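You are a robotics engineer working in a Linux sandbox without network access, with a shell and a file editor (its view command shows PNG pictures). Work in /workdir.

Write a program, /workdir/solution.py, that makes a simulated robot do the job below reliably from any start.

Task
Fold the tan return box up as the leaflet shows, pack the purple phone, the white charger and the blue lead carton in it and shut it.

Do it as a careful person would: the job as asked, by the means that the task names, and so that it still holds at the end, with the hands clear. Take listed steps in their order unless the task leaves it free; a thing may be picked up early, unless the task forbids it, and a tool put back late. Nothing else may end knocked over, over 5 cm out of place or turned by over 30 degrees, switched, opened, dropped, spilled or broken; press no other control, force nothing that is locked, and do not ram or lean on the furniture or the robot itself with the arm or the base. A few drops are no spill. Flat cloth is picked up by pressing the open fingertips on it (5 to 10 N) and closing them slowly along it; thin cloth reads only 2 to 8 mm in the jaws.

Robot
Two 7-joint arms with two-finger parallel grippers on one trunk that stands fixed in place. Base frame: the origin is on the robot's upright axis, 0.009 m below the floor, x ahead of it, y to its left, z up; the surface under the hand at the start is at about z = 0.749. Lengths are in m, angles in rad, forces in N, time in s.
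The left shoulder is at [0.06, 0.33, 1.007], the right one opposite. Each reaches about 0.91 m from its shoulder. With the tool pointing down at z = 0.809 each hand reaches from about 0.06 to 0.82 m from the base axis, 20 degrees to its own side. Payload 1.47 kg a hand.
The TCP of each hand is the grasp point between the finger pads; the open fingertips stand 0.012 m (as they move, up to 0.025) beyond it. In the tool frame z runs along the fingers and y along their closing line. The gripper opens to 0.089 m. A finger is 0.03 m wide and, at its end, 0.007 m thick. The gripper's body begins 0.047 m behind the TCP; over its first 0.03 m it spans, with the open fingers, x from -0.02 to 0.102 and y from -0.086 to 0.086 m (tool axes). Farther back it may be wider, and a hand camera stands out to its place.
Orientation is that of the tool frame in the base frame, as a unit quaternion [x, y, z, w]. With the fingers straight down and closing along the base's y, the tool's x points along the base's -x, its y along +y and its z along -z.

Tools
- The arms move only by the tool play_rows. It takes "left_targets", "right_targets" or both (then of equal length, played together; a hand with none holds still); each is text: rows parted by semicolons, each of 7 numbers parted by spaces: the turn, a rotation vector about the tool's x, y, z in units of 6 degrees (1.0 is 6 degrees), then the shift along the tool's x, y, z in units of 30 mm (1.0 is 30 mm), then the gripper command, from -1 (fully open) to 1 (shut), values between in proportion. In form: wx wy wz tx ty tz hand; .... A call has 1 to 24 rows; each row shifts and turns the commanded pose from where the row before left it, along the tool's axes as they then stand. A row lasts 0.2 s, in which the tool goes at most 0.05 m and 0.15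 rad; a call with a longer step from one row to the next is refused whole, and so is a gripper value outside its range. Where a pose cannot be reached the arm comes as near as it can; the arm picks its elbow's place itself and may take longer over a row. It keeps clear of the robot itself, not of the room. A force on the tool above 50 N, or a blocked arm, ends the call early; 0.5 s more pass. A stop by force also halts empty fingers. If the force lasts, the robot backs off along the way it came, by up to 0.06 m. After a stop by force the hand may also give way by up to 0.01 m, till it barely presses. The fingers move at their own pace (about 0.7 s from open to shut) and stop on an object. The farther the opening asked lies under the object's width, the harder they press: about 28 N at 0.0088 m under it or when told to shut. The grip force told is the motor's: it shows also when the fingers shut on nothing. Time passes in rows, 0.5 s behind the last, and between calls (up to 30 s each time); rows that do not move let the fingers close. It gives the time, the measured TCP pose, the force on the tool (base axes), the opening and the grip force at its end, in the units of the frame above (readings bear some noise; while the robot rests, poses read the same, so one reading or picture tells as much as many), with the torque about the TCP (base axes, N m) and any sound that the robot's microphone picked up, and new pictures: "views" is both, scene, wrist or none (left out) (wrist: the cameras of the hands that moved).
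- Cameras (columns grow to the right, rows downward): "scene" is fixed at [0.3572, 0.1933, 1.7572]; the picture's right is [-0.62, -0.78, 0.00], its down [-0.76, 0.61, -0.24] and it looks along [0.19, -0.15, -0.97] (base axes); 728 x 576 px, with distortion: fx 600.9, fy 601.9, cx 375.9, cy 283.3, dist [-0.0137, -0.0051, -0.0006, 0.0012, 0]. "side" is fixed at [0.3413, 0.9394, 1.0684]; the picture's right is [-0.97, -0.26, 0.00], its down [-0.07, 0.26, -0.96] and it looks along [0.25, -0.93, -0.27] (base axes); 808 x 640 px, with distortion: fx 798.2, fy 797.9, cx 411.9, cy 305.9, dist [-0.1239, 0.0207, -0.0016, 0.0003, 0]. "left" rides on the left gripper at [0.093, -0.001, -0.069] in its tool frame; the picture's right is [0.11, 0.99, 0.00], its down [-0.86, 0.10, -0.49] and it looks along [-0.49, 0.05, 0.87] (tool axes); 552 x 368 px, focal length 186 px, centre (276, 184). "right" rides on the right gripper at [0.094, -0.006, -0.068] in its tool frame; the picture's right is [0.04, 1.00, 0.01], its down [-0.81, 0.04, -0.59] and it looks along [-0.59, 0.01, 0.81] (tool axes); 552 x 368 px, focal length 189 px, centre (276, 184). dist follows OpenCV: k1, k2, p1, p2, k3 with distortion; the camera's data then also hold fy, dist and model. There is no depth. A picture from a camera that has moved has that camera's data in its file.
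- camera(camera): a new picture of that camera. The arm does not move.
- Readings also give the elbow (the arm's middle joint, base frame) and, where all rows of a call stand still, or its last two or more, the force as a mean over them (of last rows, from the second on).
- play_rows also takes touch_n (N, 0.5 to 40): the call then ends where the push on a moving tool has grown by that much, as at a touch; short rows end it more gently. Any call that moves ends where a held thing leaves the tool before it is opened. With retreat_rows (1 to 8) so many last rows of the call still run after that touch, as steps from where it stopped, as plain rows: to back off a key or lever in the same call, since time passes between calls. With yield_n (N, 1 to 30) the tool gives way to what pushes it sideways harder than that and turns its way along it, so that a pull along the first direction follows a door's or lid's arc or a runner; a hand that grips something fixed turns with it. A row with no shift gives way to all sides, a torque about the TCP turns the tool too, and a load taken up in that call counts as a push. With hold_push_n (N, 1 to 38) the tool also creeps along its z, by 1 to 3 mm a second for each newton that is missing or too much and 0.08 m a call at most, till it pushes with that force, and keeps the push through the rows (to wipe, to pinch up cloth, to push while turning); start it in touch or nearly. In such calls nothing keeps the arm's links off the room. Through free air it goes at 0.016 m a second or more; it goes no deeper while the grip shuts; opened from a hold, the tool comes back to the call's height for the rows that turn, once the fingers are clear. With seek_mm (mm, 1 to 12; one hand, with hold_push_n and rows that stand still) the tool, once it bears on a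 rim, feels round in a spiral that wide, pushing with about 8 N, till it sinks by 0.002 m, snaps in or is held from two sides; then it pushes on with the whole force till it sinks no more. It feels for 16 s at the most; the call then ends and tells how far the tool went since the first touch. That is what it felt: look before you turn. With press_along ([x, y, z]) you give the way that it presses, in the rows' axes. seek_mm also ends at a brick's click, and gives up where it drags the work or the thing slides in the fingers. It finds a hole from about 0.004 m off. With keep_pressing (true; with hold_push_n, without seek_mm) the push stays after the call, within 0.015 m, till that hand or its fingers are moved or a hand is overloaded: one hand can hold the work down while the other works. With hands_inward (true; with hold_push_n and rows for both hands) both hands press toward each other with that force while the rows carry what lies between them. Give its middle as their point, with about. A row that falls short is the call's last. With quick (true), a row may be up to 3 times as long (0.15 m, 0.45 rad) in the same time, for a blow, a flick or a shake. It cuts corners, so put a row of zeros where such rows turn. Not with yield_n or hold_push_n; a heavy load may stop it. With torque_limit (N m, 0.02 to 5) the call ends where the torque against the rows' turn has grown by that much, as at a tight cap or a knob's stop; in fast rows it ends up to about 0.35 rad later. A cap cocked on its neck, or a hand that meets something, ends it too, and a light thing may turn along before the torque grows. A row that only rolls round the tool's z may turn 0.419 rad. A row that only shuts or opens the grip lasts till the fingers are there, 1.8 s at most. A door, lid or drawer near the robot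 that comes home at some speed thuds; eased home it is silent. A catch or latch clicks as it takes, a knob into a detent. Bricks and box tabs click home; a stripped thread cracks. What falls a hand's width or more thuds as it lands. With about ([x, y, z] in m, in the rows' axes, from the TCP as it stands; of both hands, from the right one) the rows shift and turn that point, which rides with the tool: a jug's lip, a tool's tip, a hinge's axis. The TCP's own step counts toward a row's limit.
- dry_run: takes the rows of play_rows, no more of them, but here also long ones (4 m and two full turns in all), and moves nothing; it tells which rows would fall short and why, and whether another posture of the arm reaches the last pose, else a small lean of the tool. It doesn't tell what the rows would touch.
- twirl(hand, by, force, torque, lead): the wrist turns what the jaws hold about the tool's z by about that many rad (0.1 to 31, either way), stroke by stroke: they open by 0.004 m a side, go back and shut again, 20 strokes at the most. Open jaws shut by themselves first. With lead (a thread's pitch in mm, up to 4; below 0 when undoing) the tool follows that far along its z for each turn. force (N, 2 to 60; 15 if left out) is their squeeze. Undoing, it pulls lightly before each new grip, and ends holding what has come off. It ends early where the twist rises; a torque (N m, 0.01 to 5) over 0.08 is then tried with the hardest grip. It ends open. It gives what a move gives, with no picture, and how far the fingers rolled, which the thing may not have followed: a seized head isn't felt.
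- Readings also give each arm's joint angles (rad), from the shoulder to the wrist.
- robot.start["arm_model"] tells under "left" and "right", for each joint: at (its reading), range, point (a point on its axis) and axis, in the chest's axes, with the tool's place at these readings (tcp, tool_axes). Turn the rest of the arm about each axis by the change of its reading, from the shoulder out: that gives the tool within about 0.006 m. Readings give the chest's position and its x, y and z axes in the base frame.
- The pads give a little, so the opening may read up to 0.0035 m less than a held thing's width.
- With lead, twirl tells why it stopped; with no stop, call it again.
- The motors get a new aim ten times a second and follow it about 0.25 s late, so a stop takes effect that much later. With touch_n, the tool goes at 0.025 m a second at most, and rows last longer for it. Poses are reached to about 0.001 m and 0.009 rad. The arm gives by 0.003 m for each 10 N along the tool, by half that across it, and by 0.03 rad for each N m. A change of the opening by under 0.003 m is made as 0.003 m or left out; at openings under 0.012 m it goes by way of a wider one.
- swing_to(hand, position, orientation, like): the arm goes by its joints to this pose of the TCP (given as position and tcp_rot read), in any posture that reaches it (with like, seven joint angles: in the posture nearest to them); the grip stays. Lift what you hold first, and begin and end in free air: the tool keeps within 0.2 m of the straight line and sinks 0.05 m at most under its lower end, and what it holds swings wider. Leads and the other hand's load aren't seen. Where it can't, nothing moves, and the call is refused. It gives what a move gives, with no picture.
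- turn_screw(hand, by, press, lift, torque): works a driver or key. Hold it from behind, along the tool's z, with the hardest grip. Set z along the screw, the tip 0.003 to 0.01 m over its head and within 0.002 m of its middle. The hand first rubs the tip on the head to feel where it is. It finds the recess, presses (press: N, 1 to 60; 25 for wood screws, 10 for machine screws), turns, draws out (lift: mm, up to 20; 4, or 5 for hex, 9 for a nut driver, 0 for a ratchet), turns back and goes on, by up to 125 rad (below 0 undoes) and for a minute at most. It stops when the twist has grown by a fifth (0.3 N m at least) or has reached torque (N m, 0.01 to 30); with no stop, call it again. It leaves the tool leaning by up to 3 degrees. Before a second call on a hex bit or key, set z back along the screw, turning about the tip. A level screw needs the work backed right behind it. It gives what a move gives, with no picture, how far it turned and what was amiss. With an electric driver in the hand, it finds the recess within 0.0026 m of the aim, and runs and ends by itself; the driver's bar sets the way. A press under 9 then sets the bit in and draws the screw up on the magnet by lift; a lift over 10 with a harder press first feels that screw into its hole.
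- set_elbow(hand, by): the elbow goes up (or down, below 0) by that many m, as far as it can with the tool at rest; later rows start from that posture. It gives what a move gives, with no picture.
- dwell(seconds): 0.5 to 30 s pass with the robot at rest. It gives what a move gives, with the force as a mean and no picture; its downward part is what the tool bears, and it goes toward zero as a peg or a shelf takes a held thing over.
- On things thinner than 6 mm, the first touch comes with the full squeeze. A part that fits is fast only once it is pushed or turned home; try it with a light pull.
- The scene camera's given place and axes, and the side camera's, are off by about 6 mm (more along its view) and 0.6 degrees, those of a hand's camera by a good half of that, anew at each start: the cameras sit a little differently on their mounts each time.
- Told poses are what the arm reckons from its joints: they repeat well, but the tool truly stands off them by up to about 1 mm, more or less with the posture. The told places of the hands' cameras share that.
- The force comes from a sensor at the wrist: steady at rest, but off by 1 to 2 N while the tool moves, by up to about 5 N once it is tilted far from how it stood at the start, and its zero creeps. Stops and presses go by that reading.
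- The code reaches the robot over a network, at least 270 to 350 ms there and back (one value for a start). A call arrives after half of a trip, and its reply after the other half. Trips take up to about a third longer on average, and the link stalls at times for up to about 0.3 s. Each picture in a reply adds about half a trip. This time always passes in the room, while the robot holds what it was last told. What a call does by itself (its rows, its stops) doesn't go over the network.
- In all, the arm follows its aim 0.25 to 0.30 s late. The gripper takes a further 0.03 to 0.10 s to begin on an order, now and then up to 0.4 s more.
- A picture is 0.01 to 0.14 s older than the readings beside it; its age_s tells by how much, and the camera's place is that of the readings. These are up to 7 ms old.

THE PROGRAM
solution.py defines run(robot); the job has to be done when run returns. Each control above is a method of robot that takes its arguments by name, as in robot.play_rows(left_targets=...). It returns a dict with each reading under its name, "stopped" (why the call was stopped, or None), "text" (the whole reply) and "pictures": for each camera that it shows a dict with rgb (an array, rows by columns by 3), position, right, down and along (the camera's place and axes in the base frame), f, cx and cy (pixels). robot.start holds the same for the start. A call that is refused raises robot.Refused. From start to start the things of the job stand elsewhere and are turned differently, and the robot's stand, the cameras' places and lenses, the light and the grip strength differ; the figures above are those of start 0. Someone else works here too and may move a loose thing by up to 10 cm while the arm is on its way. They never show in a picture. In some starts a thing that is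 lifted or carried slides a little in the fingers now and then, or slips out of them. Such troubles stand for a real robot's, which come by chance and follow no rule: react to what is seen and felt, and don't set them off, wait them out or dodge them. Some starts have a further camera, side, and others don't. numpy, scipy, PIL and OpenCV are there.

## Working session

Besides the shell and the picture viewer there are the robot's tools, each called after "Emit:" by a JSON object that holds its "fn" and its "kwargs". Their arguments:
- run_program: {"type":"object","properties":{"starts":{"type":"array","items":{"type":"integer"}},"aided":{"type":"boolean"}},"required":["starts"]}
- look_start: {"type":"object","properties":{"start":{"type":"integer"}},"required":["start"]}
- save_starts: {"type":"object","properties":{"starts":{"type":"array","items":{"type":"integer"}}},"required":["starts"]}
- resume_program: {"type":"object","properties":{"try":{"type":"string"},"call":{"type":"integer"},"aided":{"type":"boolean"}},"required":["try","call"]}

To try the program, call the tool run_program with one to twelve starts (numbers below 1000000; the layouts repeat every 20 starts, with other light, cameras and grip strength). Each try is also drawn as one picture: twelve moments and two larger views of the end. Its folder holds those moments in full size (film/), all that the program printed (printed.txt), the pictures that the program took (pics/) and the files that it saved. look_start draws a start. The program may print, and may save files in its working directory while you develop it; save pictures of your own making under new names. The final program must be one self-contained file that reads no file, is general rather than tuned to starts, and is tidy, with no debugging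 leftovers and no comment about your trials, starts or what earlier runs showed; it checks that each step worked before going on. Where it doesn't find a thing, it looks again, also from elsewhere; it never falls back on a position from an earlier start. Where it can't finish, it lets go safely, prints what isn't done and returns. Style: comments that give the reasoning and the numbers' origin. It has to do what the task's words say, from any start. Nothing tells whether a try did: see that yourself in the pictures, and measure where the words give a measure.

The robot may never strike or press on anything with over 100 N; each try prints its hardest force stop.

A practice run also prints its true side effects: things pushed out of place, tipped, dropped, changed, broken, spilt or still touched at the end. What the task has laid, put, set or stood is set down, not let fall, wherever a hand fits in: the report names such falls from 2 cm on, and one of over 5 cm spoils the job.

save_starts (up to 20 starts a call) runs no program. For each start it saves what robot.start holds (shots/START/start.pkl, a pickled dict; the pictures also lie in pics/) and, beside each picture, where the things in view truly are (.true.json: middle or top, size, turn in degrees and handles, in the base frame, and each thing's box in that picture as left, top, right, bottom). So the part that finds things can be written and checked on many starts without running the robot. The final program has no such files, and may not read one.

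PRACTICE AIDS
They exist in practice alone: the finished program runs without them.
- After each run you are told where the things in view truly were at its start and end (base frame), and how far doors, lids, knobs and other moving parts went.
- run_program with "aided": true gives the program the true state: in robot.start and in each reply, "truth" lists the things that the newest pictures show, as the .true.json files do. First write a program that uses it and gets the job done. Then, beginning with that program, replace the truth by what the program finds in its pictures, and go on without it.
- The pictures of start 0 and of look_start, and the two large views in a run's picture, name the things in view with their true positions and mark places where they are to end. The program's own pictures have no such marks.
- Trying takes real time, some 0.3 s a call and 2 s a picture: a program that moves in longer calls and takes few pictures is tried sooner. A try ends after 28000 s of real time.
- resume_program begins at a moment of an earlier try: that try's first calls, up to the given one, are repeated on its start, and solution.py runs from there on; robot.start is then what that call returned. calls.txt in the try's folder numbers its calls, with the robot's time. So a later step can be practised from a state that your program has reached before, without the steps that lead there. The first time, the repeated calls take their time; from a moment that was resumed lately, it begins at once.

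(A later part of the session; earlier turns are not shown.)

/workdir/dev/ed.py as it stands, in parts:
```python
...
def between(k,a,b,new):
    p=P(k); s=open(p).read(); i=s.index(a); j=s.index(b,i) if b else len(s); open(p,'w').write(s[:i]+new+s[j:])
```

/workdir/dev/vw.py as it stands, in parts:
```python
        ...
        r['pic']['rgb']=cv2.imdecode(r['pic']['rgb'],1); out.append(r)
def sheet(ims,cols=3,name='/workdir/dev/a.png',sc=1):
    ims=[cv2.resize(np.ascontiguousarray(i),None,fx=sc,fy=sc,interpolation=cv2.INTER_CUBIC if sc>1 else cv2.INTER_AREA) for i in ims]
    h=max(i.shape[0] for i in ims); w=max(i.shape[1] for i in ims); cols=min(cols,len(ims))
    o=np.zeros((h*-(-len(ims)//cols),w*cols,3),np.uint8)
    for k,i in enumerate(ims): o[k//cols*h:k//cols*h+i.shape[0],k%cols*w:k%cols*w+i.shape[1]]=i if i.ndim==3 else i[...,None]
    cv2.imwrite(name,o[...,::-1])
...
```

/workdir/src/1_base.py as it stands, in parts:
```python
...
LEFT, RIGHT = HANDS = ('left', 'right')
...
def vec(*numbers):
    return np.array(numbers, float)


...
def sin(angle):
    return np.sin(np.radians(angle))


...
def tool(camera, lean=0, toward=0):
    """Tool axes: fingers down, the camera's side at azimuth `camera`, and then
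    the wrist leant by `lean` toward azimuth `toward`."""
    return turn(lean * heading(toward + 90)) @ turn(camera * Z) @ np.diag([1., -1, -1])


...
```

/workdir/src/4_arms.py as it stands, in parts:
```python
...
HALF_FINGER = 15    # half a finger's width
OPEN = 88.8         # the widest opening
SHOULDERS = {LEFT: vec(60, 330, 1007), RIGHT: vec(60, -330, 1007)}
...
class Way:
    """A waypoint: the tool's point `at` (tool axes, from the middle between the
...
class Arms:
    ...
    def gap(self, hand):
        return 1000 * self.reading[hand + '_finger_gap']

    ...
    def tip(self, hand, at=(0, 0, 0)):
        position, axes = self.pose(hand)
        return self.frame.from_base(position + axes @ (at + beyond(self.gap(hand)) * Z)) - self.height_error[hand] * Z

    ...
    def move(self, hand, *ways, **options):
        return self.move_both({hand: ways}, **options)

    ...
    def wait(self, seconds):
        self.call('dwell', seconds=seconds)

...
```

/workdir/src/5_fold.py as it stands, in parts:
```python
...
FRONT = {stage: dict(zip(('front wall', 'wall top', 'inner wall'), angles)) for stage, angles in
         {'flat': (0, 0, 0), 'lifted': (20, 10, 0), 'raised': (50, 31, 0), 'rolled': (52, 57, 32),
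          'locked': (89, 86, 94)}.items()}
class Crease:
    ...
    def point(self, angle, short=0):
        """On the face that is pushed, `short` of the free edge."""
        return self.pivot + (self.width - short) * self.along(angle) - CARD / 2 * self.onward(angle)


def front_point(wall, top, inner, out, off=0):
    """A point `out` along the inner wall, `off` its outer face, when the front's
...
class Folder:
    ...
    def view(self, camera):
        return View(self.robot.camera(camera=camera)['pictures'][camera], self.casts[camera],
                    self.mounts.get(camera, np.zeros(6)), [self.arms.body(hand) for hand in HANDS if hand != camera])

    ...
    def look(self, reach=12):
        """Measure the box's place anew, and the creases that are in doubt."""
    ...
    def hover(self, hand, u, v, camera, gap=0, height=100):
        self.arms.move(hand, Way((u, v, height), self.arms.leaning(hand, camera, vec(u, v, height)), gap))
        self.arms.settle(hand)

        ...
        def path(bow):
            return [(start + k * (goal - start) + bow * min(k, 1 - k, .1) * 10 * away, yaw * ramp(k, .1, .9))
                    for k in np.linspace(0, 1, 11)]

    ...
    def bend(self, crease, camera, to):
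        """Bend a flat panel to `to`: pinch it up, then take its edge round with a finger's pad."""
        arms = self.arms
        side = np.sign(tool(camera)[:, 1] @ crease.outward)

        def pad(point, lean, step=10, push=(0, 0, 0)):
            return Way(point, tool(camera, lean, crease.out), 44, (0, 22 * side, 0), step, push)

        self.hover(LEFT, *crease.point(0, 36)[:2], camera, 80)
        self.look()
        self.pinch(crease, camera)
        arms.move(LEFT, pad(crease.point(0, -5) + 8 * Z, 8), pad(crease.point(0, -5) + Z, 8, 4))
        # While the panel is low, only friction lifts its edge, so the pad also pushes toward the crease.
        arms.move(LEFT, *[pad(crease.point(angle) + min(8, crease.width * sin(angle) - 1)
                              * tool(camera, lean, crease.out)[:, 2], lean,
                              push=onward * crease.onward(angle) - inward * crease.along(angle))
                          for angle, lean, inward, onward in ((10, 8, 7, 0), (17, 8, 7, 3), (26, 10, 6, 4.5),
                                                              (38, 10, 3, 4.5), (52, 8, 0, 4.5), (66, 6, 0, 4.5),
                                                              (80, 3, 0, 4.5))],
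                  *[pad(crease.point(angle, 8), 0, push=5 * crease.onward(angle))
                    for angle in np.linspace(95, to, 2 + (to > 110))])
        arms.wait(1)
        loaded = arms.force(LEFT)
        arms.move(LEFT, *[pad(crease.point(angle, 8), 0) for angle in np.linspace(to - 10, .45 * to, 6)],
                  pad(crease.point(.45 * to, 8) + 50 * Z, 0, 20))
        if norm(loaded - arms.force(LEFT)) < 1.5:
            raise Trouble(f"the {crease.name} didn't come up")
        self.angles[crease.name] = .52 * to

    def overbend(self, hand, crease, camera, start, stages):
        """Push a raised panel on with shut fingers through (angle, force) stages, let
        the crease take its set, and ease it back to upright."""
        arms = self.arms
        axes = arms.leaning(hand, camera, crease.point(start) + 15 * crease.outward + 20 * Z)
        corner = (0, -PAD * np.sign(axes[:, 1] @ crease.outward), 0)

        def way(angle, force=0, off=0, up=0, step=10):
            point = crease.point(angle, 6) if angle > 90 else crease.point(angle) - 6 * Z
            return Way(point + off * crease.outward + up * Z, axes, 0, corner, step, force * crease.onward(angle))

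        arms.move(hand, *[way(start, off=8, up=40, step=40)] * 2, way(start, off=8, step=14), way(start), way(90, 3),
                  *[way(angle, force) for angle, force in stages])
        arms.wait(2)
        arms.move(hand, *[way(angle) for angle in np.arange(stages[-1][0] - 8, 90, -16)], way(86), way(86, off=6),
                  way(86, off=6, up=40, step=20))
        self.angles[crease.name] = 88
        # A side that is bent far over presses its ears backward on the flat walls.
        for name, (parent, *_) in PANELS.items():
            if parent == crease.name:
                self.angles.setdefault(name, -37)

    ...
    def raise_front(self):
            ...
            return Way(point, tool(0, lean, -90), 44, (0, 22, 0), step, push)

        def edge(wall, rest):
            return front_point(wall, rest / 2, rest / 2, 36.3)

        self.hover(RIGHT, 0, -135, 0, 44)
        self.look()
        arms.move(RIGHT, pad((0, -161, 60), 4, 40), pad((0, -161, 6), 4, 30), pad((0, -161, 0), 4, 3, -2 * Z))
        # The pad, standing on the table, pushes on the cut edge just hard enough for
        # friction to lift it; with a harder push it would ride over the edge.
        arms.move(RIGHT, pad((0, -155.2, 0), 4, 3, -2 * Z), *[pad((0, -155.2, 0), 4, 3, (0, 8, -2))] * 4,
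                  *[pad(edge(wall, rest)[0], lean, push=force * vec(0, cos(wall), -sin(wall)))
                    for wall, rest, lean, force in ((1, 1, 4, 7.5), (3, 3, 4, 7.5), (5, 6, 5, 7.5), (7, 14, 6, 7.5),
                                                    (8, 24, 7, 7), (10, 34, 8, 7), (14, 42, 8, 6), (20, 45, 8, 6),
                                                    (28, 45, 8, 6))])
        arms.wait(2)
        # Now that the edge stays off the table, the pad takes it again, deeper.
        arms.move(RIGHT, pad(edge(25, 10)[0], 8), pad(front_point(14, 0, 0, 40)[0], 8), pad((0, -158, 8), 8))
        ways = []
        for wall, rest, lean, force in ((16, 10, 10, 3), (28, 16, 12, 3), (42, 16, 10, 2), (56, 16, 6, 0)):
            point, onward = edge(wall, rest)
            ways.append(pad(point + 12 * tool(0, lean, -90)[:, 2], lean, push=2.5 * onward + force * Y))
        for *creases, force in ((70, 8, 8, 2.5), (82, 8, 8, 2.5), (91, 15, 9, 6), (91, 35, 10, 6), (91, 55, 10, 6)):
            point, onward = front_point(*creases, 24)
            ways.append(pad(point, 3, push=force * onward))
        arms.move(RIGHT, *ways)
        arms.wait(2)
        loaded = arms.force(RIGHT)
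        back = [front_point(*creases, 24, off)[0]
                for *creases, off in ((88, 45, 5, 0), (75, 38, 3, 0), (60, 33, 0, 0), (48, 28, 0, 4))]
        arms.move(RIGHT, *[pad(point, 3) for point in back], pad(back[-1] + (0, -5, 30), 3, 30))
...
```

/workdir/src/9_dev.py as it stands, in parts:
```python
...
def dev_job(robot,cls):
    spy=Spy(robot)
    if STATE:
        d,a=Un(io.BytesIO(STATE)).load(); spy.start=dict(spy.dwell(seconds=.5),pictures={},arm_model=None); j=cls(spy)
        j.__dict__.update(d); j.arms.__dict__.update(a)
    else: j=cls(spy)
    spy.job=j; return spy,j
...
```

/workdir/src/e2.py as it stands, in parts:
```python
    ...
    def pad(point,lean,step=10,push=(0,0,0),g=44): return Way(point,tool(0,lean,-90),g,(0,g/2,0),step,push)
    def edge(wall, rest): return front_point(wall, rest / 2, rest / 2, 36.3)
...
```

Emit:
{"fn": "resume_program", "kwargs": {"try": "053_start4", "call": 117, "aided": true}}

```text
start 4: the program ran to its end; ended at 307 s after 24 calls; force stops 0; side effects: return box is still touched; picture: runs/057_start4/film.png
truly, at the start (base frame, m): tan return box middle [0.631, 0.17, 0.735], turned 11.0 degrees; purple phone middle [0.646, -0.148, 0.766], turned 151.0 degrees; tan return box inside top [0.631, 0.172, 0.736], turned 11.0 degrees; white charger middle [0.725, -0.114, 0.751], turned 61.0 degrees; blue lead carton middle [0.799, -0.127, 0.748], turned 89.0 degrees; red job board middle [0.719, -0.139, 0.745], turned 109.0 degrees; tan return box left side middle [0.52, 0.149, 0.735], turned to 0.0 degrees (shut 90.0, open 0.0); tan return box left back ear middle [0.503, 0.24, 0.735], turned to 0.0 degrees (shut 90.0, open 0.0); tan return box left front ear middle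 [0.537, 0.056, 0.735], turned to 0.0 degrees (shut 90.0, open 0.0); tan return box inner wall middle [0.656, 0.035, 0.735], turned to 0.0 degrees (shut 90.0, open 0.0); tan return box wall top middle [0.652, 0.056, 0.735], turned to 0.0 degrees (shut 90.0, open 0.0); tan return box left lid wing middle [0.495, 0.331, 0.735], turned to 0.0 degrees (shut 90.0, open 0.0); tan return box front wall middle [0.648, 0.078, 0.735], turned to -0.0 degrees (shut 90.0, open 0.0); tan return box back wall middle [0.614, 0.262, 0.735], turned to -0.0 degrees (shut 90.0, open 0.0)
truly, at the end (base frame, m): tan return box middle [0.588, 0.157, 0.735], turned 10.0 degrees; purple phone middle [0.646, -0.148, 0.766], turned 151.0 degrees; tan return box inside top [0.588, 0.159, 0.736], turned 10.0 degrees; white charger middle [0.725, -0.114, 0.751], turned 61.0 degrees; blue lead carton middle [0.799, -0.127, 0.748], turned 89.0 degrees; tan return box back wall middle [0.572, 0.249, 0.735], turned to 0.0 degrees (shut 90.0, open 0.0); tan return box inner wall middle [0.611, 0.021, 0.735], turned to 1.1 degrees (shut 90.0, open 0.0); tan return box wall top middle [0.607, 0.043, 0.735], turned to 0.9 degrees (shut 90.0, open 0.0); tan return box front wall middle [0.604, 0.065, 0.735], turned to -0.0 degrees (shut 90.0, open 0.0); tan return box left back ear middle [0.504, 0.215, 0.754], turned to 88.3 degrees (shut 90.0, open 0.0); tan return box right back ear middle [0.649, 0.239, 0.755], turned to 90.7 degrees (shut 90.0, open 0.0); tan return box left front ear middle [0.53, 0.075, 0.754], turned to 88.1 degrees (shut 90.0, open 0.0); tan return box right front ear middle [0.671, 0.099, 0.756], turned to 88.6 degrees (shut 90.0, open 0.0); tan return box left side middle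 [0.495, 0.141, 0.754], turned to 88.3 degrees (shut 90.0, open 0.0); tan return box right side middle [0.682, 0.173, 0.754], turned to 84.8 degrees (shut 90.0, open 0.0); tan return box lid middle [0.558, 0.336, 0.735], turned to -0.0 degrees (shut 90.0, open 0.0)
truly, parts that move: tan return box left side turns from 90 (shut) to 0 (open) degrees: 0 at the start, 0 to 88.3 on the way, 88.3 at the end; tan return box left back ear turns from 90 (shut) to 0 (open) degrees: 0 at the start, 0 to 88.3 on the way, 88.3 at the end; tan return box left front ear turns from 90 (shut) to 0 (open) degrees: 0 at the start, 0 to 88.1 on the way, 88.1 at the end; tan return box inner wall turns from 90 (shut) to 0 (open) degrees: 0 at the start, 0 to 3.8 on the way, 1.1 at the end; tan return box wall top turns from 90 (shut) to 0 (open) degrees: 0 at the start, 0 to 4.6 on the way, 0.9 at the end; tan return box left lid wing turns from 90 (shut) to 0 (open) degrees: 0 at the start, 0 to 0 on the way, 0 at the end; tan return box front wall turns from 90 (shut) to 0 (open) degrees: -0 at the start, -0 to 8.1 on the way, -0 at the end; tan return box back wall turns from 90 (shut) to 0 (open) degrees: -0 at the start, -0 to -0 on the way, 0 at the end
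10 0 [   1.  -153.2    0.6] [ 0.7 -5.   3.3] 44.4 [0.2, -0.0, -0.0] [   0.  -144.7   35.3]
10 1 [   0.4 -153.4    1.1] [ 1.7 -4.1 -0.4] 44.4 [0.6, -0.0, -0.0] [   0.  -155.2    2.1]
10 2 [   0.9 -153.2    5.3] [ 1.4 -3.9 -0.5] 44.1 [2.5, 1.2, 0.8] [   0.  -155.1    6.3]
10 3 [   0.4 -153.     9.2] [ 1.9 -3.9 -0.6] 44.1 [4.9, 2.4, 1.9] [   0.  -154.6   11.2]
10 4 [  -0.2 -151.2   17.1] [ 0.6 -3.6 -0.9] 44.1 [7.8, 4.6, 3.8] [   0.  -152.8   19.4]
2 3 [   0.5 -152.8    9.4] [ 1.4 -3.4 -0.9] 44.1 [4.8, 2.3, 1.7] [   0.  -154.6   11.2]
2 4 [  -0.1 -151.3   17.2] [ 0.4 -3.5 -1. ] 44.1 [8.1, 4.6, 3.8] [   0.  -152.8   19.4]
2 5 [   0.2 -146.4   25.8] [ 0.3 -0.5 -0.1] 43.7 [-0.0, 0.8, 1.0] [   0.  -149.7   27. ]
2 6 [   0.4 -142.5   32.9] [ 0.  -0.4  0. ] 43.7 [-0.0, 0.9, 1.1] [   0.  -144.7   35.3]
```

```bash
cd /workdir && cat > /tmp/e.py <<'E'
import sys; sys.path.insert(0,'/workdir/dev'); from ed import *
between(5,"        # The pad, standing on the table, pushes","        arms.wait(2)\n        # Now that","""        # The pad, standing on the table, pushes on the cut edge hard enough for friction to lift it.
        arms.move(RIGHT, pad((0, -155.2, 0), 4, 3, -2 * Z), *[pad((0, LOST_WAY - 155.2, 0), 4, 3, (0, 8, -2))] * 4,
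                  *[pad(edge(wall, rest)[0] + LOST_WAY * Y, lean, push=force * Y)
                    for wall, rest, lean, force in ((1, 1, 4, 8), (3, 3, 4, 8), (5, 6, 5, 8), (7, 14, 6, 8),
                                                    (8, 24, 7, 8), (10, 34, 8, 7), (14, 42, 8, 6), (20, 45, 8, 5),
                                                    (28, 45, 8, 3))])
""")
sub(4,"OPEN = 88.8 ","LOST_WAY = 3.5      # how far a sideways push goes before it bears: the joints stick and the pads give\nOPEN = 88.8 ")
sub(5,"""        arms.move(LEFT, *[pad(crease.point(angle) + min(8, crease.width * sin(angle) - 1)
""","""        arms.move(LEFT, *[pad(crease.point(angle, LOST_WAY * inward / 10) + min(8, crease.width * sin(angle) - 1)
""")
E
python3 /tmp/e.py; ./mk e1 53 lock
```

```text
resume 053_start4 call 117
```

Emit:
{"fn": "resume_program", "kwargs": {"try": "053_start4", "call": 117, "aided": true}}

```text
start 4: the program ran to its end; ended at 328 s after 33 calls; force stops 0; side effects: none; picture: runs/058_start4/film.png
truly, at the start (base frame, m): tan return box middle [0.631, 0.17, 0.735], turned 11.0 degrees; purple phone middle [0.646, -0.148, 0.766], turned 151.0 degrees; tan return box inside top [0.631, 0.172, 0.736], turned 11.0 degrees; white charger middle [0.725, -0.114, 0.751], turned 61.0 degrees; blue lead carton middle [0.799, -0.127, 0.748], turned 89.0 degrees; red job board middle [0.719, -0.139, 0.745], turned 109.0 degrees; tan return box left side middle [0.52, 0.149, 0.735], turned to 0.0 degrees (shut 90.0, open 0.0); tan return box left back ear middle [0.503, 0.24, 0.735], turned to 0.0 degrees (shut 90.0, open 0.0); tan return box left front ear middle [0.537, 0.056, 0.735], turned to 0.0 degrees (shut 90.0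, open 0.0); tan return box inner wall middle [0.656, 0.035, 0.735], turned to 0.0 degrees (shut 90.0, open 0.0); tan return box wall top middle [0.652, 0.056, 0.735], turned to 0.0 degrees (shut 90.0, open 0.0); tan return box left lid wing middle [0.495, 0.331, 0.735], turned to 0.0 degrees (shut 90.0, open 0.0); tan return box front wall middle [0.648, 0.078, 0.735], turned to -0.0 degrees (shut 90.0, open 0.0); tan return box back wall middle [0.614, 0.262, 0.735], turned to -0.0 degrees (shut 90.0, open 0.0)
truly, at the end (base frame, m): tan return box middle [0.588, 0.157, 0.735], turned 10.0 degrees; purple phone middle [0.646, -0.148, 0.766], turned 151.0 degrees; tan return box inside top [0.588, 0.159, 0.736], turned 10.0 degrees; white charger middle [0.725, -0.114, 0.751], turned 61.0 degrees; blue lead carton middle [0.799, -0.127, 0.748], turned 89.0 degrees; tan return box lid flap middle [0.544, 0.418, 0.735], turned to 0.0 degrees (shut 90.0, open 0.0); tan return box inner wall middle [0.611, 0.021, 0.735], turned to -0.3 degrees (shut 90.0, open 0.0); tan return box wall top middle [0.608, 0.043, 0.735], turned to -0.4 degrees (shut 90.0, open 0.0); tan return box lid middle [0.558, 0.336, 0.735], turned to -0.0 degrees (shut 90.0, open 0.0); tan return box left front ear middle [0.53, 0.075, 0.754], turned to 88.1 degrees (shut 90.0, open 0.0); tan return box front wall middle [0.604, 0.065, 0.735], turned to 0.7 degrees (shut 90.0, open 0.0); tan return box left lid wing middle [0.455, 0.321, 0.735], turned to 0.0 degrees (shut 90.0, open 0.0); tan return box right front ear middle [0.672, 0.099, 0.756], turned to 88.6 degrees (shut 90.0, open 0.0); tan return box right lid wing middle [0.66, 0.356, 0.735], turned to 0.0 degrees (shut 90.0, open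 0.0); red job board middle [0.719, -0.139, 0.745], turned 109.0 degrees; tan return box back wall middle [0.573, 0.249, 0.735], turned to 0.0 degrees (shut 90.0, open 0.0)
truly, parts that move: tan return box left side turns from 90 (shut) to 0 (open) degrees: 0 at the start, 0 to 88.3 on the way, 88.3 at the end; tan return box left back ear turns from 90 (shut) to 0 (open) degrees: 0 at the start, 0 to 88.3 on the way, 88.3 at the end; tan return box left front ear turns from 90 (shut) to 0 (open) degrees: 0 at the start, 0 to 88.1 on the way, 88.1 at the end; tan return box inner wall turns from 90 (shut) to 0 (open) degrees: 0 at the start, -0.3 to 0 on the way, -0.3 at the end; tan return box wall top turns from 90 (shut) to 0 (open) degrees: 0 at the start, -0.4 to 0 on the way, -0.4 at the end; tan return box left lid wing turns from 90 (shut) to 0 (open) degrees: 0 at the start, 0 to 0 on the way, 0 at the end; tan return box front wall turns from 90 (shut) to 0 (open) degrees: -0 at the start, -0 to 0.7 on the way, 0.7 at the end; tan return box back wall turns from 90 (shut) to 0 (open) degrees: -0 at the start, -0 to -0 on the way, 0 at the end
  at call 128
Trying to fold and lock the front: the front wall didn't come up.
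  at call 147
Trying to fold and lock the front: the front wall didn't come up.
Not done: fold and lock the front; bring the box nearer; fold the lid's right wing; fold the lid's left wing; fold the lid's flap; raise the back wall; pack the phone; pack the charger; pack the carton; shut the box.
time 328.0 calls 150
```

```bash
cd /workdir && ./t - 'lock' | head -30
```

```text
===== fold and lock the front
[119] hover R:0.5,-135.8,99.2 F0.3,0.1,0.0 g43.7/0 | LBE=88 LFE=88 LS=88 RBE=91 RFE=89 RS=85 | box 0.9,-0.8 0
   look err [ 0.  -0.4] -0.22 FW=0(0.2) WT=0(-0.0) IW=0(-0.0)
[122] raise_front R:-0.1,-140.7,1.9 F-1.0,-0.7,4.6 g43.7/1 |  | box 0.3,0.5 0
[123] raise_front R:-0.2,-97.6,61.6 F0.2,-0.7,-0.3 g43.7/0 |  | box 0.3,0.5 0
[124] wait l:-0.3,46.2,3.9 F-1.5,1.3,36.0 g0.0/14 r:-0.2,-97.6,61.5 F0.1,-0.6,-0.2 g43.7/0 |  | box 0.3,0.5 0
[125] raise_front R:0.5,-137.3,10.3 F0.3,-0.4,0.1 g43.7/0 |  | box 0.3,0.5 0
[126] raise_front R:-1.8,-24.4,50.4 F0.2,-0.6,-0.1 g43.7/0 |  | box 0.3,0.5 0
[127] wait l:-0.2,46.1,3.9 F-1.4,1.2,35.8 g0.0/15 r:-2.0,-24.6,50.3 F0.5,-0.3,-0.1 g43.7/0 |  | box 0.3,0.5 0
[128] raise_front R:0.2,-96.9,89.1 F0.2,-0.3,-0.3 g43.7/0 |  | box 0.3,0.5 0
!!!!! TROUBLE the front wall didn't come up
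[129] withdraw L:-0.5,46.0,5.0 F-1.8,-0.1,5.0 g0.0/15 R:-0.4,-97.8,89.4 F0.4,-0.6,-0.3 g53.6/0 |  | box 0.3,0.5 0
[130] withdraw L:-19.5,47.1,128.4 F-0.5,-0.2,0.4 g0.0/15 R:-6.0,-98.4,130.1 F0.5,-0.6,-0.3 g53.6/0 |  | box 0.3,0.5 0
[131] withdraw L:-20.4,269.8,169.5 F-0.1,0.2,0.1 g30.1/0 R:-20.3,-191.1,169.1 F0.4,-0.7,-0.3 g29.7/0 |  | box 0.3,0.5 0
   look err [-0.9 -0.6] -0.08 FW=0(0.6) WT=0(-0.3) IW=0(-0.2)
[134] hold L:-0.2,47.2,87.2 F0.1,-0.1,0.4 g0.0/23 R:-20.5,-191.0,169.0 F0.2,-0.6,-0.2 g29.7/0 |  | box 0.6,0.4 0
   look err [-0.8 -1.1] -0.07 FW=0(0.6) WT=0(-0.3) IW=0(-0.2)
[137] hold L:0.3,47.2,3.7 F-0.7,1.1,35.6 g0.0/23 |  | box 0.6,1.0 0
[138] hover R:-0.1,-136.4,99.5 F0.5,-0.5,0.0 g43.7/0 |  | box 0.6,1.0 0
   look err [ 0.5 -0.3] -0.71 FW=0(0.6) WT=0(-0.3) IW=0(-0.2)
[141] raise_front R:-0.9,-141.0,1.8 F-1.1,-1.1,4.4 g43.7/0 |  | box -0.8,0.5 1
[142] raise_front R:-1.0,-97.6,61.3 F0.2,-0.5,-0.1 g43.7/0 |  | box -0.8,0.5 1
[143] wait l:-1.5,46.8,3.7 F-1.0,1.5,35.8 g0.0/23 r:-0.1,-97.8,61.1 F0.3,-0.6,-0.2 g43.7/0 |  | box -0.8,0.5 1
[144] raise_front R:0.3,-138.3,10.6 F0.1,-0.2,-0.3 g43.7/0 |  | box -0.8,0.5 1
[145] raise_front R:-1.7,-24.9,50.5 F0.1,-0.4,-0.2 g43.7/0 |  | box -0.8,0.5 1
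[146] wait l:-1.6,46.7,3.7 F-0.7,1.2,35.6 g0.0/23 r:-1.8,-25.1,50.3 F0.1,-0.6,-0.3 g43.7/0 |  | box -0.8,0.5 1
[147] raise_front R:0.1,-97.5,89.1 F0.2,-0.6,-0.3 g43.7/0 |  | box -0.8,0.5 1
!!!!! TROUBLE the front wall didn't come up
[148] withdraw L:-1.4,46.4,5.1 F-2.4,-0.0,5.7 g0.0/23 R:-0.5,-99.5,89.5 F0.1,-0.4,0.0 g53.6/0 |  | box -0.8,0.5 1
[149] withdraw L:-20.4,46.2,127.5 F-0.0,-0.1,0.4 g0.0/23 R:-5.7,-99.5,130.2 F-0.1,-0.7,0.0 g53.6/0 |  | box -0.8,0.5 1
```

```bash
cd /workdir && cat > src/e2.py <<'E'
def run(robot):
    spy,j=dev_job(robot,Watched); a=j.arms; j.doubts=[]
    def pad(point,lean,step=10,push=(0,0,0),g=44): return Way(point,tool(0,lean,-90),g,(0,g/2,0),step,push)
    def edge(wall, rest): return front_point(wall, rest / 2, rest / 2, 36.3)
    j.hover(RIGHT,0,-135,0,44); j.look()
    def show(*t):
        A=[spy.T[n]['now'] for n in FRONT['flat']]; print(*t,a.tip(RIGHT,vec(0,22,0))[1:],a.force(RIGHT),'%.1f'%a.gap(RIGHT),A,front_point(*A,36.3)[0][1:])
    def go(e0,W):
        a.move(RIGHT,pad((0,-165,20),4,40),pad((0,-161,6),4,30),pad((0,-161,0),4,3,-2*Z))
        a.move(RIGHT, pad((0, -155.2, 0), 4, 3, -2 * Z), *[pad((0, e0-155.2, 0), 4, 3, (0, 8, -2))] * 4,*[pad(edge(w,r)[0]+e*Y,l,push=8*Y) for w,r,l,e in W]); show(e0,W[-1:])
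    for e in (3.5,7): go(e,[]); go(e,[(1,1,4,e)]); go(e,[(1,1,4,e),(3,3,4,e)])
    W=[(1,1,4,0),(3,3,4,0),(5,6,5,2),(7,14,6,4),(9,20,6,6),(12,26,6,7),(16,30,6,7),(22,36,6,7)]
    for k in (3,4,5,6,8): go(0,W[:k])
    j.hover(RIGHT,0,-400,0,44); j.view(RIGHT)
E
./mk e2 53 lock
```

```text
resume 053_start4 call 117
```

Emit:
{"fn": "resume_program", "kwargs": {"try": "053_start4", "call": 117, "aided": true}}

```text
start 4: the program ran to its end; ended at 312 s after 28 calls; force stops 0; side effects: return box is still touched; picture: runs/059_start4/film.png
truly, at the start (base frame, m): tan return box middle [0.631, 0.17, 0.735], turned 11.0 degrees; purple phone middle [0.646, -0.148, 0.766], turned 151.0 degrees; tan return box inside top [0.631, 0.172, 0.736], turned 11.0 degrees; white charger middle [0.725, -0.114, 0.751], turned 61.0 degrees; blue lead carton middle [0.799, -0.127, 0.748], turned 89.0 degrees; red job board middle [0.719, -0.139, 0.745], turned 109.0 degrees; tan return box left side middle [0.52, 0.149, 0.735], turned to 0.0 degrees (shut 90.0, open 0.0); tan return box left back ear middle [0.503, 0.24, 0.735], turned to 0.0 degrees (shut 90.0, open 0.0); tan return box left front ear middle [0.537, 0.056, 0.735], turned to 0.0 degrees (shut 90.0, open 0.0); tan return box inner wall middle [0.656, 0.035, 0.735], turned to 0.0 degrees (shut 90.0, open 0.0); tan return box wall top middle [0.652, 0.056, 0.735], turned to 0.0 degrees (shut 90.0, open 0.0); tan return box left lid wing middle [0.495, 0.331, 0.735], turned to 0.0 degrees (shut 90.0, open 0.0); tan return box front wall middle [0.648, 0.078, 0.735], turned to -0.0 degrees (shut 90.0, open 0.0); tan return box back wall middle [0.614, 0.262, 0.735], turned to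 -0.0 degrees (shut 90.0, open 0.0)
truly, at the end (base frame, m): tan return box middle [0.588, 0.158, 0.735], turned 10.0 degrees; purple phone middle [0.646, -0.148, 0.766], turned 151.0 degrees; tan return box inside top [0.588, 0.16, 0.736], turned 10.0 degrees; white charger middle [0.725, -0.114, 0.751], turned 61.0 degrees; blue lead carton middle [0.799, -0.127, 0.748], turned 89.0 degrees; tan return box back wall middle [0.572, 0.25, 0.735], turned to 0.0 degrees (shut 90.0, open 0.0); tan return box left back ear middle [0.504, 0.216, 0.754], turned to 88.3 degrees (shut 90.0, open 0.0); tan return box right back ear middle [0.649, 0.24, 0.755], turned to 90.7 degrees (shut 90.0, open 0.0); tan return box left side middle [0.495, 0.142, 0.754], turned to 88.3 degrees (shut 90.0, open 0.0); tan return box right side middle [0.683, 0.175, 0.754], turned to 84.8 degrees (shut 90.0, open 0.0); tan return box lid middle [0.557, 0.337, 0.735], turned to -0.0 degrees (shut 90.0, open 0.0); tan return box left front ear middle [0.53, 0.076, 0.754], turned to 88.1 degrees (shut 90.0, open 0.0); tan return box right front ear middle [0.672, 0.1, 0.756], turned to 88.6 degrees (shut 90.0, open 0.0); tan return box front wall middle [0.604, 0.066, 0.735], turned to 0.5 degrees (shut 90.0, open 0.0); tan return box left lid wing middle [0.455, 0.322, 0.735], turned to 0.0 degrees (shut 90.0, open 0.0); tan return box right lid wing middle [0.659, 0.357, 0.735], turned to 0.0 degrees (shut 90.0, open 0.0)
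truly, parts that move: tan return box left side turns from 90 (shut) to 0 (open) degrees: 0 at the start, 0 to 88.3 on the way, 88.3 at the end; tan return box left back ear turns from 90 (shut) to 0 (open) degrees: 0 at the start, 0 to 88.3 on the way, 88.3 at the end; tan return box left front ear turns from 90 (shut) to 0 (open) degrees: 0 at the start, 0 to 88.1 on the way, 88.1 at the end; tan return box inner wall turns from 90 (shut) to 0 (open) degrees: 0 at the start, -0.8 to 11.6 on the way, -0.8 at the end; tan return box wall top turns from 90 (shut) to 0 (open) degrees: 0 at the start, -0.1 to 12.9 on the way, 0.5 at the end; tan return box left lid wing turns from 90 (shut) to 0 (open) degrees: 0 at the start, 0 to 0 on the way, 0 at the end; tan return box front wall turns from 90 (shut) to 0 (open) degrees: -0 at the start, -0 to 12.1 on the way, 0.5 at the end; tan return box back wall turns from 90 (shut) to 0 (open) degrees: -0 at the start, -0 to -0 on the way, 0 at the end
3.5 [] [-153.     0.4] [-2.4 -8.   4.8] 45.1 [0.2, -0.0, -0.0] [-155.2    0.3]
3.5 [(1, 1, 4, 3.5)] [-152.8    1.1] [ 0.7 -7.4 -0.1] 44.8 [0.8, 0.0, 0.0] [-155.2    1.1]
3.5 [(3, 3, 4, 3.5)] [-152.3    5.4] [ 1.2 -7.3  0. ] 44.8 [2.7, 1.4, 1.1] [-155.1    5.6]
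7 [] [-152.4    0.6] [ -1.4 -10.9   5.3] 45.5 [0.2, 1.2, 1.1] [-155.2    1.9]
7 [(1, 1, 4, 7)] [-152.1    0.4] [ -2.  -11.3   1.9] 45.5 [0.1, 1.1, 1.1] [-155.2    1.7]
7 [(3, 3, 4, 7)] [-151.7    3.5] [  0.6 -10.9  -0.3] 45.5 [2.6, 1.1, 1.1] [-155.1    5.2]
0 [(5, 6, 5, 2)] [-151.8    8.8] [ 0.9 -6.1 -0.5] 44.4 [5.2, 2.7, 2.0] [-154.7   10.6]
0 [(7, 14, 6, 4)] [-149.9   17.1] [-0.3 -7.8  0. ] 44.8 [8.0, 5.5, 4.6] [-153.3   18.2]
0 [(9, 20, 6, 6)] [-147.1   24.2] [-1.4 -9.3  1. ] 45.1 [9.7, 8.9, 7.8] [-151.1   24.8]
0 [(12, 26, 6, 7)] [-142.4   32.7] [ -1.4 -10.6   2. ] 45.5 [12.1, 12.9, 11.6] [-147.4   32.7]
0 [(22, 36, 6, 7)] [-121.4   48.7] [ 0.2 -0.5 -0.2] 43.7 [0.5, 0.5, -0.8] [-155.2    0.6]
```

```bash
cd /workdir && cat > /tmp/e.py <<'E'
import sys; sys.path.insert(0,'/workdir/dev'); from ed import *
between(5,"        def edge(wall, rest):","        for *creases, force in ((70","""        def hook(stages):
            \"\"\"Stand the pad on the table, push on the cut edge, and lift that by friction.\"\"\"
            ways = [pad((0, -161, 6), 4, 30), pad((0, -161, 0), 4, 3, -2 * Z), pad((0, -155, 0), 4, 3, -2 * Z),
                    *[pad((0, LOST_WAY - 155, 0), 4, 3, (0, 7, -2))] * 4]
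            for wall, curl, depth, force in stages:
                point = front_point(wall, curl, curl, 36.3)[0] + LOST_WAY * Y - depth * Z
                ways.append(pad(point, 4 + depth / 2, push=force * Y))
            return ways

        self.hover(RIGHT, 0, -135, 0, 44)
        self.look()
        # The pad's very tip loses the edge once the card is steeper than about 40 degrees.
        # But each lift leaves the edge higher off the table, for a deeper hold the next time.
        low = [(1, 0, 0, 7), (3, 2, 0, 7), (6, 3, 0, 7), (9, 5, 0, 7)]
        for stages in (low, low + [(13, 7, 1, 7), (17, 7, 1, 7), (22, 8, 1, 7)] + [(22, 8, 1, 7)] * 12):
            arms.move(RIGHT, *hook(stages), pad((0, -151, 20), 4))
        ways = hook([(10, 5, 7, 6), (18, 7, 8, 6), (28, 8, 9, 5), (42, 8, 10, 3), (56, 8, 12, 1)])
""")
E
python3 /tmp/e.py; ./mk e1 53 lock
```

```text
resume 053_start4 call 117
```

Emit:
{"fn": "resume_program", "kwargs": {"try": "053_start4", "call": 117, "aided": true}}

```text
start 4: the program ran to its end; ended at 336 s after 33 calls; force stops 0; side effects: none; picture: runs/060_start4/film.png
truly, at the start (base frame, m): tan return box middle [0.631, 0.17, 0.735], turned 11.0 degrees; purple phone middle [0.646, -0.148, 0.766], turned 151.0 degrees; tan return box inside top [0.631, 0.172, 0.736], turned 11.0 degrees; white charger middle [0.725, -0.114, 0.751], turned 61.0 degrees; blue lead carton middle [0.799, -0.127, 0.748], turned 89.0 degrees; red job board middle [0.719, -0.139, 0.745], turned 109.0 degrees; tan return box left side middle [0.52, 0.149, 0.735], turned to 0.0 degrees (shut 90.0, open 0.0); tan return box left back ear middle [0.503, 0.24, 0.735], turned to 0.0 degrees (shut 90.0, open 0.0); tan return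 box left front ear middle [0.537, 0.056, 0.735], turned to 0.0 degrees (shut 90.0, open 0.0); tan return box inner wall middle [0.656, 0.035, 0.735], turned to 0.0 degrees (shut 90.0, open 0.0); tan return box wall top middle [0.652, 0.056, 0.735], turned to 0.0 degrees (shut 90.0, open 0.0); tan return box left lid wing middle [0.495, 0.331, 0.735], turned to 0.0 degrees (shut 90.0, open 0.0); tan return box front wall middle [0.648, 0.078, 0.735], turned to -0.0 degrees (shut 90.0, open 0.0); tan return box back wall middle [0.614, 0.262, 0.735], turned to -0.0 degrees (shut 90.0, open 0.0)
truly, at the end (base frame, m): tan return box middle [0.588, 0.158, 0.735], turned 10.0 degrees; purple phone middle [0.646, -0.148, 0.766], turned 151.0 degrees; tan return box inside top [0.588, 0.159, 0.736], turned 10.0 degrees; white charger middle [0.725, -0.114, 0.751], turned 61.0 degrees; blue lead carton middle [0.799, -0.127, 0.748], turned 89.0 degrees; tan return box lid flap middle [0.544, 0.419, 0.735], turned to 0.0 degrees (shut 90.0, open 0.0); tan return box inner wall middle [0.611, 0.022, 0.735], turned to -0.2 degrees (shut 90.0, open 0.0); tan return box wall top middle [0.607, 0.044, 0.735], turned to -0.4 degrees (shut 90.0, open 0.0); tan return box lid middle [0.558, 0.336, 0.735], turned to -0.0 degrees (shut 90.0, open 0.0); tan return box left front ear middle [0.53, 0.075, 0.754], turned to 88.1 degrees (shut 90.0, open 0.0); tan return box front wall middle [0.604, 0.066, 0.735], turned to 0.7 degrees (shut 90.0, open 0.0); tan return box left lid wing middle [0.455, 0.322, 0.735], turned to 0.0 degrees (shut 90.0, open 0.0); tan return box right front ear middle [0.671, 0.099, 0.756], turned to 88.6 degrees (shut 90.0, open 0.0); tan return box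 right lid wing middle [0.66, 0.356, 0.735], turned to 0.0 degrees (shut 90.0, open 0.0); red job board middle [0.719, -0.139, 0.745], turned 109.0 degrees; tan return box back wall middle [0.573, 0.25, 0.735], turned to 0.0 degrees (shut 90.0, open 0.0)
truly, parts that move: tan return box left side turns from 90 (shut) to 0 (open) degrees: 0 at the start, 0 to 88.3 on the way, 88.3 at the end; tan return box left back ear turns from 90 (shut) to 0 (open) degrees: 0 at the start, 0 to 88.3 on the way, 88.3 at the end; tan return box left front ear turns from 90 (shut) to 0 (open) degrees: 0 at the start, 0 to 88.1 on the way, 88.1 at the end; tan return box inner wall turns from 90 (shut) to 0 (open) degrees: 0 at the start, -0.3 to 0.8 on the way, -0.2 at the end; tan return box wall top turns from 90 (shut) to 0 (open) degrees: 0 at the start, -0.4 to 0.6 on the way, -0.4 at the end; tan return box left lid wing turns from 90 (shut) to 0 (open) degrees: 0 at the start, 0 to 0 on the way, 0 at the end; tan return box front wall turns from 90 (shut) to 0 (open) degrees: -0 at the start, -0 to 0.8 on the way, 0.7 at the end; tan return box back wall turns from 90 (shut) to 0 (open) degrees: -0 at the start, -0 to -0 on the way, 0 at the end
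  at call 128
Trying to fold and lock the front: the front wall didn't come up.
  at call 147
Trying to fold and lock the front: the front wall didn't come up.
Not done: fold and lock the front; bring the box nearer; fold the lid's right wing; fold the lid's left wing; fold the lid's flap; raise the back wall; pack the phone; pack the charger; pack the carton; shut the box.
time 336.4 calls 150
```

```bash
cd /workdir && ./t - '.' | grep -v "withdraw\|hover\|wait" | head -70
```

```text
===== fold and lock the front
   look err [ 0.  -0.4] -0.23 FW=0(0.2) WT=0(-0.0) IW=0(-0.0)
[122] raise_front R:-0.5,-129.1,20.3 F0.4,-0.1,-0.3 g43.7/0 |  | box 0.3,0.4 0
[123] raise_front R:-1.4,-113.4,41.1 F0.5,-0.8,-0.4 g43.7/0 |  | box 0.3,0.4 0
[124] raise_front R:-0.6,-130.2,20.0 F0.5,-0.5,0.0 g43.7/0 |  | box 0.3,0.4 0
[125] raise_front R:0.3,-78.3,66.4 F0.5,-0.6,-0.4 g43.7/0 |  | box 0.3,0.4 0
[126] raise_front R:-2.2,-24.0,50.0 F-0.0,-0.6,-0.1 g43.7/0 |  | box 0.3,0.4 0
[128] raise_front R:-0.1,-96.5,88.3 F0.5,-0.4,-0.4 g43.7/0 |  | box 0.3,0.4 0
!!!!! TROUBLE the front wall didn't come up
   look err [-1.  -0.3] -0.13 FW=0(0.8) WT=0(-0.4) IW=0(-0.3)
[134] hold L:-0.5,46.8,87.1 F-0.6,-0.4,0.7 g0.0/23 R:-20.4,-190.9,168.8 F0.5,-0.7,-0.3 g29.7/0 |  | box 0.7,0.1 0
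   look err [-0.8 -0.9] -0.15 FW=0(0.8) WT=0(-0.4) IW=0(-0.3)
[137] hold L:0.2,47.6,4.0 F-1.4,0.9,35.7 g0.0/23 |  | box 0.7,0.8 0
   look err [ 0.4 -0.3] -0.68 FW=0(0.8) WT=0(-0.4) IW=0(-0.3)
[141] raise_front R:-1.1,-129.3,20.0 F0.5,-0.6,-0.3 g43.7/0 |  | box -0.8,0.3 1
[142] raise_front R:-1.8,-113.3,41.1 F0.1,-0.8,-0.2 g43.7/0 |  | box -0.8,0.3 1
[143] raise_front R:-1.1,-130.4,20.3 F0.1,-0.4,-0.2 g43.7/0 |  | box -0.8,0.3 1
[144] raise_front R:-0.9,-76.9,65.6 F0.1,-0.4,0.0 g43.7/0 |  | box -0.6,1.3 1
[145] raise_front R:-3.1,-23.3,50.0 F0.3,-0.9,0.0 g43.7/0 |  | box -0.8,0.3 1
[147] raise_front R:-1.2,-96.3,87.8 F0.3,-0.7,-0.1 g43.7/0 |  | box -0.8,0.3 1
!!!!! TROUBLE the front wall didn't come up
```

```bash
cd /workdir && cat > src/e2.py <<'E'
def run(robot):
    spy,j=dev_job(robot,Watched); a=j.arms; j.doubts=[]
    def pad(point,lean,step=10,push=(0,0,0),g=44): return Way(point,tool(0,lean,-90),g,(0,g/2,0),step,push)
    j.hover(RIGHT,0,-135,0,44); j.look()
    def show(*t):
        A=[spy.T[n]['now'] for n in FRONT['flat']]; p=a.tip(RIGHT,vec(0,22,0)); print(*t,p[1:],a.force(RIGHT),A,(front_point(*A,36.3)[0]-p)[1:]); return A[0]>1.5
    for F,leans in ((7,(4,4,4,4,4)),(7,(10,20,30,36,40)),(10,(8,14,20,20,20)),(7,(0,-5,-8,-8,-8))):
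        print('--',F,leans)
        a.move(RIGHT,pad((0,-170,50),4,20),pad((0,-161,6),4,30),pad((0,-161,0),4,3,-2*Z))
        a.move(RIGHT, pad((0, -155.2, 0), 4, 3, -2 * Z), *[pad((0, 3.5-155.2, 0), 4, 3, (0, 7, -2))] * 4,*[pad(front_point(w,c,c,36.3)[0]+3.5*Y,4,push=F*Y) for w,c in ((1,0),(3,2))])
        for (w,c),l in zip(((6,3),(9,5),(13,7),(17,7),(22,8)),leans):
            a.move(RIGHT,pad(front_point(w,c,c,36.3)[0]+3.5*Y,l,push=F*Y))
            if not show(w): break
            if w in(13,22):
                a.wait(1.5)
                if not show('  wait'): break
E
./mk e2 53 lock
```

```text
resume 053_start4 call 117
```

Emit:
{"fn": "resume_program", "kwargs": {"try": "053_start4", "call": 117, "aided": true}}

```text
start 4: the program ran to its end; ended at 306 s after 35 calls; force stops 0; side effects: return box is still touched; picture: runs/061_start4/film.png
truly, at the start (base frame, m): tan return box middle [0.631, 0.17, 0.735], turned 11.0 degrees; purple phone middle [0.646, -0.148, 0.766], turned 151.0 degrees; tan return box inside top [0.631, 0.172, 0.736], turned 11.0 degrees; white charger middle [0.725, -0.114, 0.751], turned 61.0 degrees; blue lead carton middle [0.799, -0.127, 0.748], turned 89.0 degrees; red job board middle [0.719, -0.139, 0.745], turned 109.0 degrees; tan return box left side middle [0.52, 0.149, 0.735], turned to 0.0 degrees (shut 90.0, open 0.0); tan return box left back ear middle [0.503, 0.24, 0.735], turned to 0.0 degrees (shut 90.0, open 0.0); tan return box left front ear middle [0.537, 0.056, 0.735], turned to 0.0 degrees (shut 90.0, open 0.0); tan return box inner wall middle [0.656, 0.035, 0.735], turned to 0.0 degrees (shut 90.0, open 0.0); tan return box wall top middle [0.652, 0.056, 0.735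], turned to 0.0 degrees (shut 90.0, open 0.0); tan return box left lid wing middle [0.495, 0.331, 0.735], turned to 0.0 degrees (shut 90.0, open 0.0); tan return box front wall middle [0.648, 0.078, 0.735], turned to -0.0 degrees (shut 90.0, open 0.0); tan return box back wall middle [0.614, 0.262, 0.735], turned to -0.0 degrees (shut 90.0, open 0.0)
truly, at the end (base frame, m): tan return box middle [0.588, 0.159, 0.735], turned 10.0 degrees; purple phone middle [0.646, -0.148, 0.766], turned 151.0 degrees; tan return box inside top [0.588, 0.16, 0.736], turned 10.0 degrees; white charger middle [0.725, -0.114, 0.751], turned 61.0 degrees; blue lead carton middle [0.799, -0.127, 0.748], turned 89.0 degrees; tan return box back wall middle [0.572, 0.251, 0.735], turned to 0.0 degrees (shut 90.0, open 0.0); tan return box wall top middle [0.608, 0.045, 0.735], turned to -0.1 degrees (shut 90.0, open 0.0); tan return box front wall middle [0.604, 0.067, 0.735], turned to 0.4 degrees (shut 90.0, open 0.0); tan return box inner wall middle [0.611, 0.023, 0.735], turned to 0.1 degrees (shut 90.0, open 0.0); tan return box left back ear middle [0.504, 0.217, 0.754], turned to 88.3 degrees (shut 90.0, open 0.0); tan return box right back ear middle [0.649, 0.241, 0.755], turned to 90.7 degrees (shut 90.0, open 0.0); tan return box left front ear middle [0.53, 0.076, 0.754], turned to 88.1 degrees (shut 90.0, open 0.0); tan return box right front ear middle [0.671, 0.101, 0.756], turned to 88.6 degrees (shut 90.0, open 0.0); tan return box left side middle [0.495, 0.143, 0.754], turned to 88.3 degrees (shut 90.0, open 0.0); tan return box right side middle [0.682, 0.175, 0.754], turned to 84.8 degrees (shut 90.0, open 0.0); tan return box lid middle [0.558, 0.337, 0.735],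 turned to -0.1 degrees (shut 90.0, open 0.0)
truly, parts that move: tan return box left side turns from 90 (shut) to 0 (open) degrees: 0 at the start, 0 to 88.3 on the way, 88.3 at the end; tan return box left back ear turns from 90 (shut) to 0 (open) degrees: 0 at the start, 0 to 88.3 on the way, 88.3 at the end; tan return box left front ear turns from 90 (shut) to 0 (open) degrees: 0 at the start, 0 to 88.1 on the way, 88.1 at the end; tan return box inner wall turns from 90 (shut) to 0 (open) degrees: 0 at the start, -0.1 to 9 on the way, 0.1 at the end; tan return box wall top turns from 90 (shut) to 0 (open) degrees: 0 at the start, -0.2 to 10.3 on the way, -0.1 at the end; tan return box left lid wing turns from 90 (shut) to 0 (open) degrees: 0 at the start, 0 to 0 on the way, 0 at the end; tan return box front wall turns from 90 (shut) to 0 (open) degrees: -0 at the start, -0 to 13.4 on the way, 0.4 at the end; tan return box back wall turns from 90 (shut) to 0 (open) degrees: -0 at the start, -0 to -0 on the way, 0 at the end
-- 7 (4, 4, 4, 4, 4)
6 [-151.7   11.6] [ 1.2 -6.5 -0.3] [5.1, 3.4, 2.8] [-2.8 -0. ]
9 [-150.3   17.8] [ 0.  -7.2 -0.3] [7.5, 5.6, 4.8] [-3.1 -0.1]
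13 [-147.5   26.8] [-0.  -6.1  0. ] [11.8, 8.3, 7.1] [-3.1  0.1]
  wait [-147.4   26.8] [ 0.2 -6.3  0.2] [11.8, 8.3, 7.1] [-3.2  0.1]
17 [-139.4   32.4] [ 0.4 -0.7  0.1] [0.3, -0.2, -0.1] [-15.8 -32.2]
-- 7 (10, 20, 30, 36, 40)
6 [-151.4   11.2] [ 0.8 -6.1 -0.4] [4.6, 3.4, 2.8] [-3.3 -0.3]
9 [-149.5   17.6] [-0.  -6.8 -0.3] [7.4, 5.2, 4.4] [-4.  -0.6]
13 [-147.    26.6] [ 0.8 -6.3  0.1] [11.1, 7.9, 6.8] [-4.1 -1.1]
  wait [-146.8   26.6] [ 1.1 -6.2 -0.3] [11.1, 7.9, 6.8] [-4.3 -1.1]
17 [-144.9   31.3] [ 2.2 -5.1 -0.2] [12.3, 9.4, 8.1] [-4.9 -2.5]
22 [-134.8   39.2] [ 0.8  0.7 -0.2] [0.4, -0.2, 0.0] [-20.4 -38.8]
-- 10 (8, 14, 20, 20, 20)
6 [-150.5   11.5] [ 0.6 -8.4  0.1] [4.5, 3.9, 3.4] [-4.1 -0.1]
9 [-148.4   19.3] [ 0.3 -8.2  0.4] [7.5, 6.3, 5.5] [-4.7 -0.6]
13 [-145.4   27.2] [ 0.4 -8.5  1.1] [10.7, 9.2, 8.0] [-5.2 -0.7]
  wait [-145.2   27.1] [ 0.8 -8.6  1.1] [10.7, 9.2, 8.0] [-5.4 -0.6]
17 [-143.5   31.9] [ 0.9 -7.8  0.5] [13.4, 10.3, 9.0] [-5.1 -0.5]
22 [-132.9   40. ] [ 0.2 -0.   0.1] [0.6, -0.2, -0.1] [-22.3 -39.3]
-- 7 (0, -5, -8, -8, -8)
6 [-150.4   12.1] [ 0.2 -6.6  0. ] [5.0, 3.7, 3.1] [-4.1 -0.3]
9 [-149.2   18.3] [ 1.  -7.1 -0.1] [7.5, 6.0, 5.2] [-4.1 -0.1]
13 [-146.4   26.4] [-0.1 -7.  -0.1] [10.8, 8.9, 7.8] [-4.3 -0.1]
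  wait [-146.2   26.5] [-0.2 -7.2  0.3] [10.9, 8.9, 7.8] [-4.4 -0.1]
17 [-144.    31.6] [ 0.8 -5.9  0.2] [13.4, 10.1, 8.7] [-4.8 -0.6]
22 [-134.9   40.1] [ 0.1 -0.7 -0.4] [0.4, -0.1, 0.1] [-20.3 -39.5]
```

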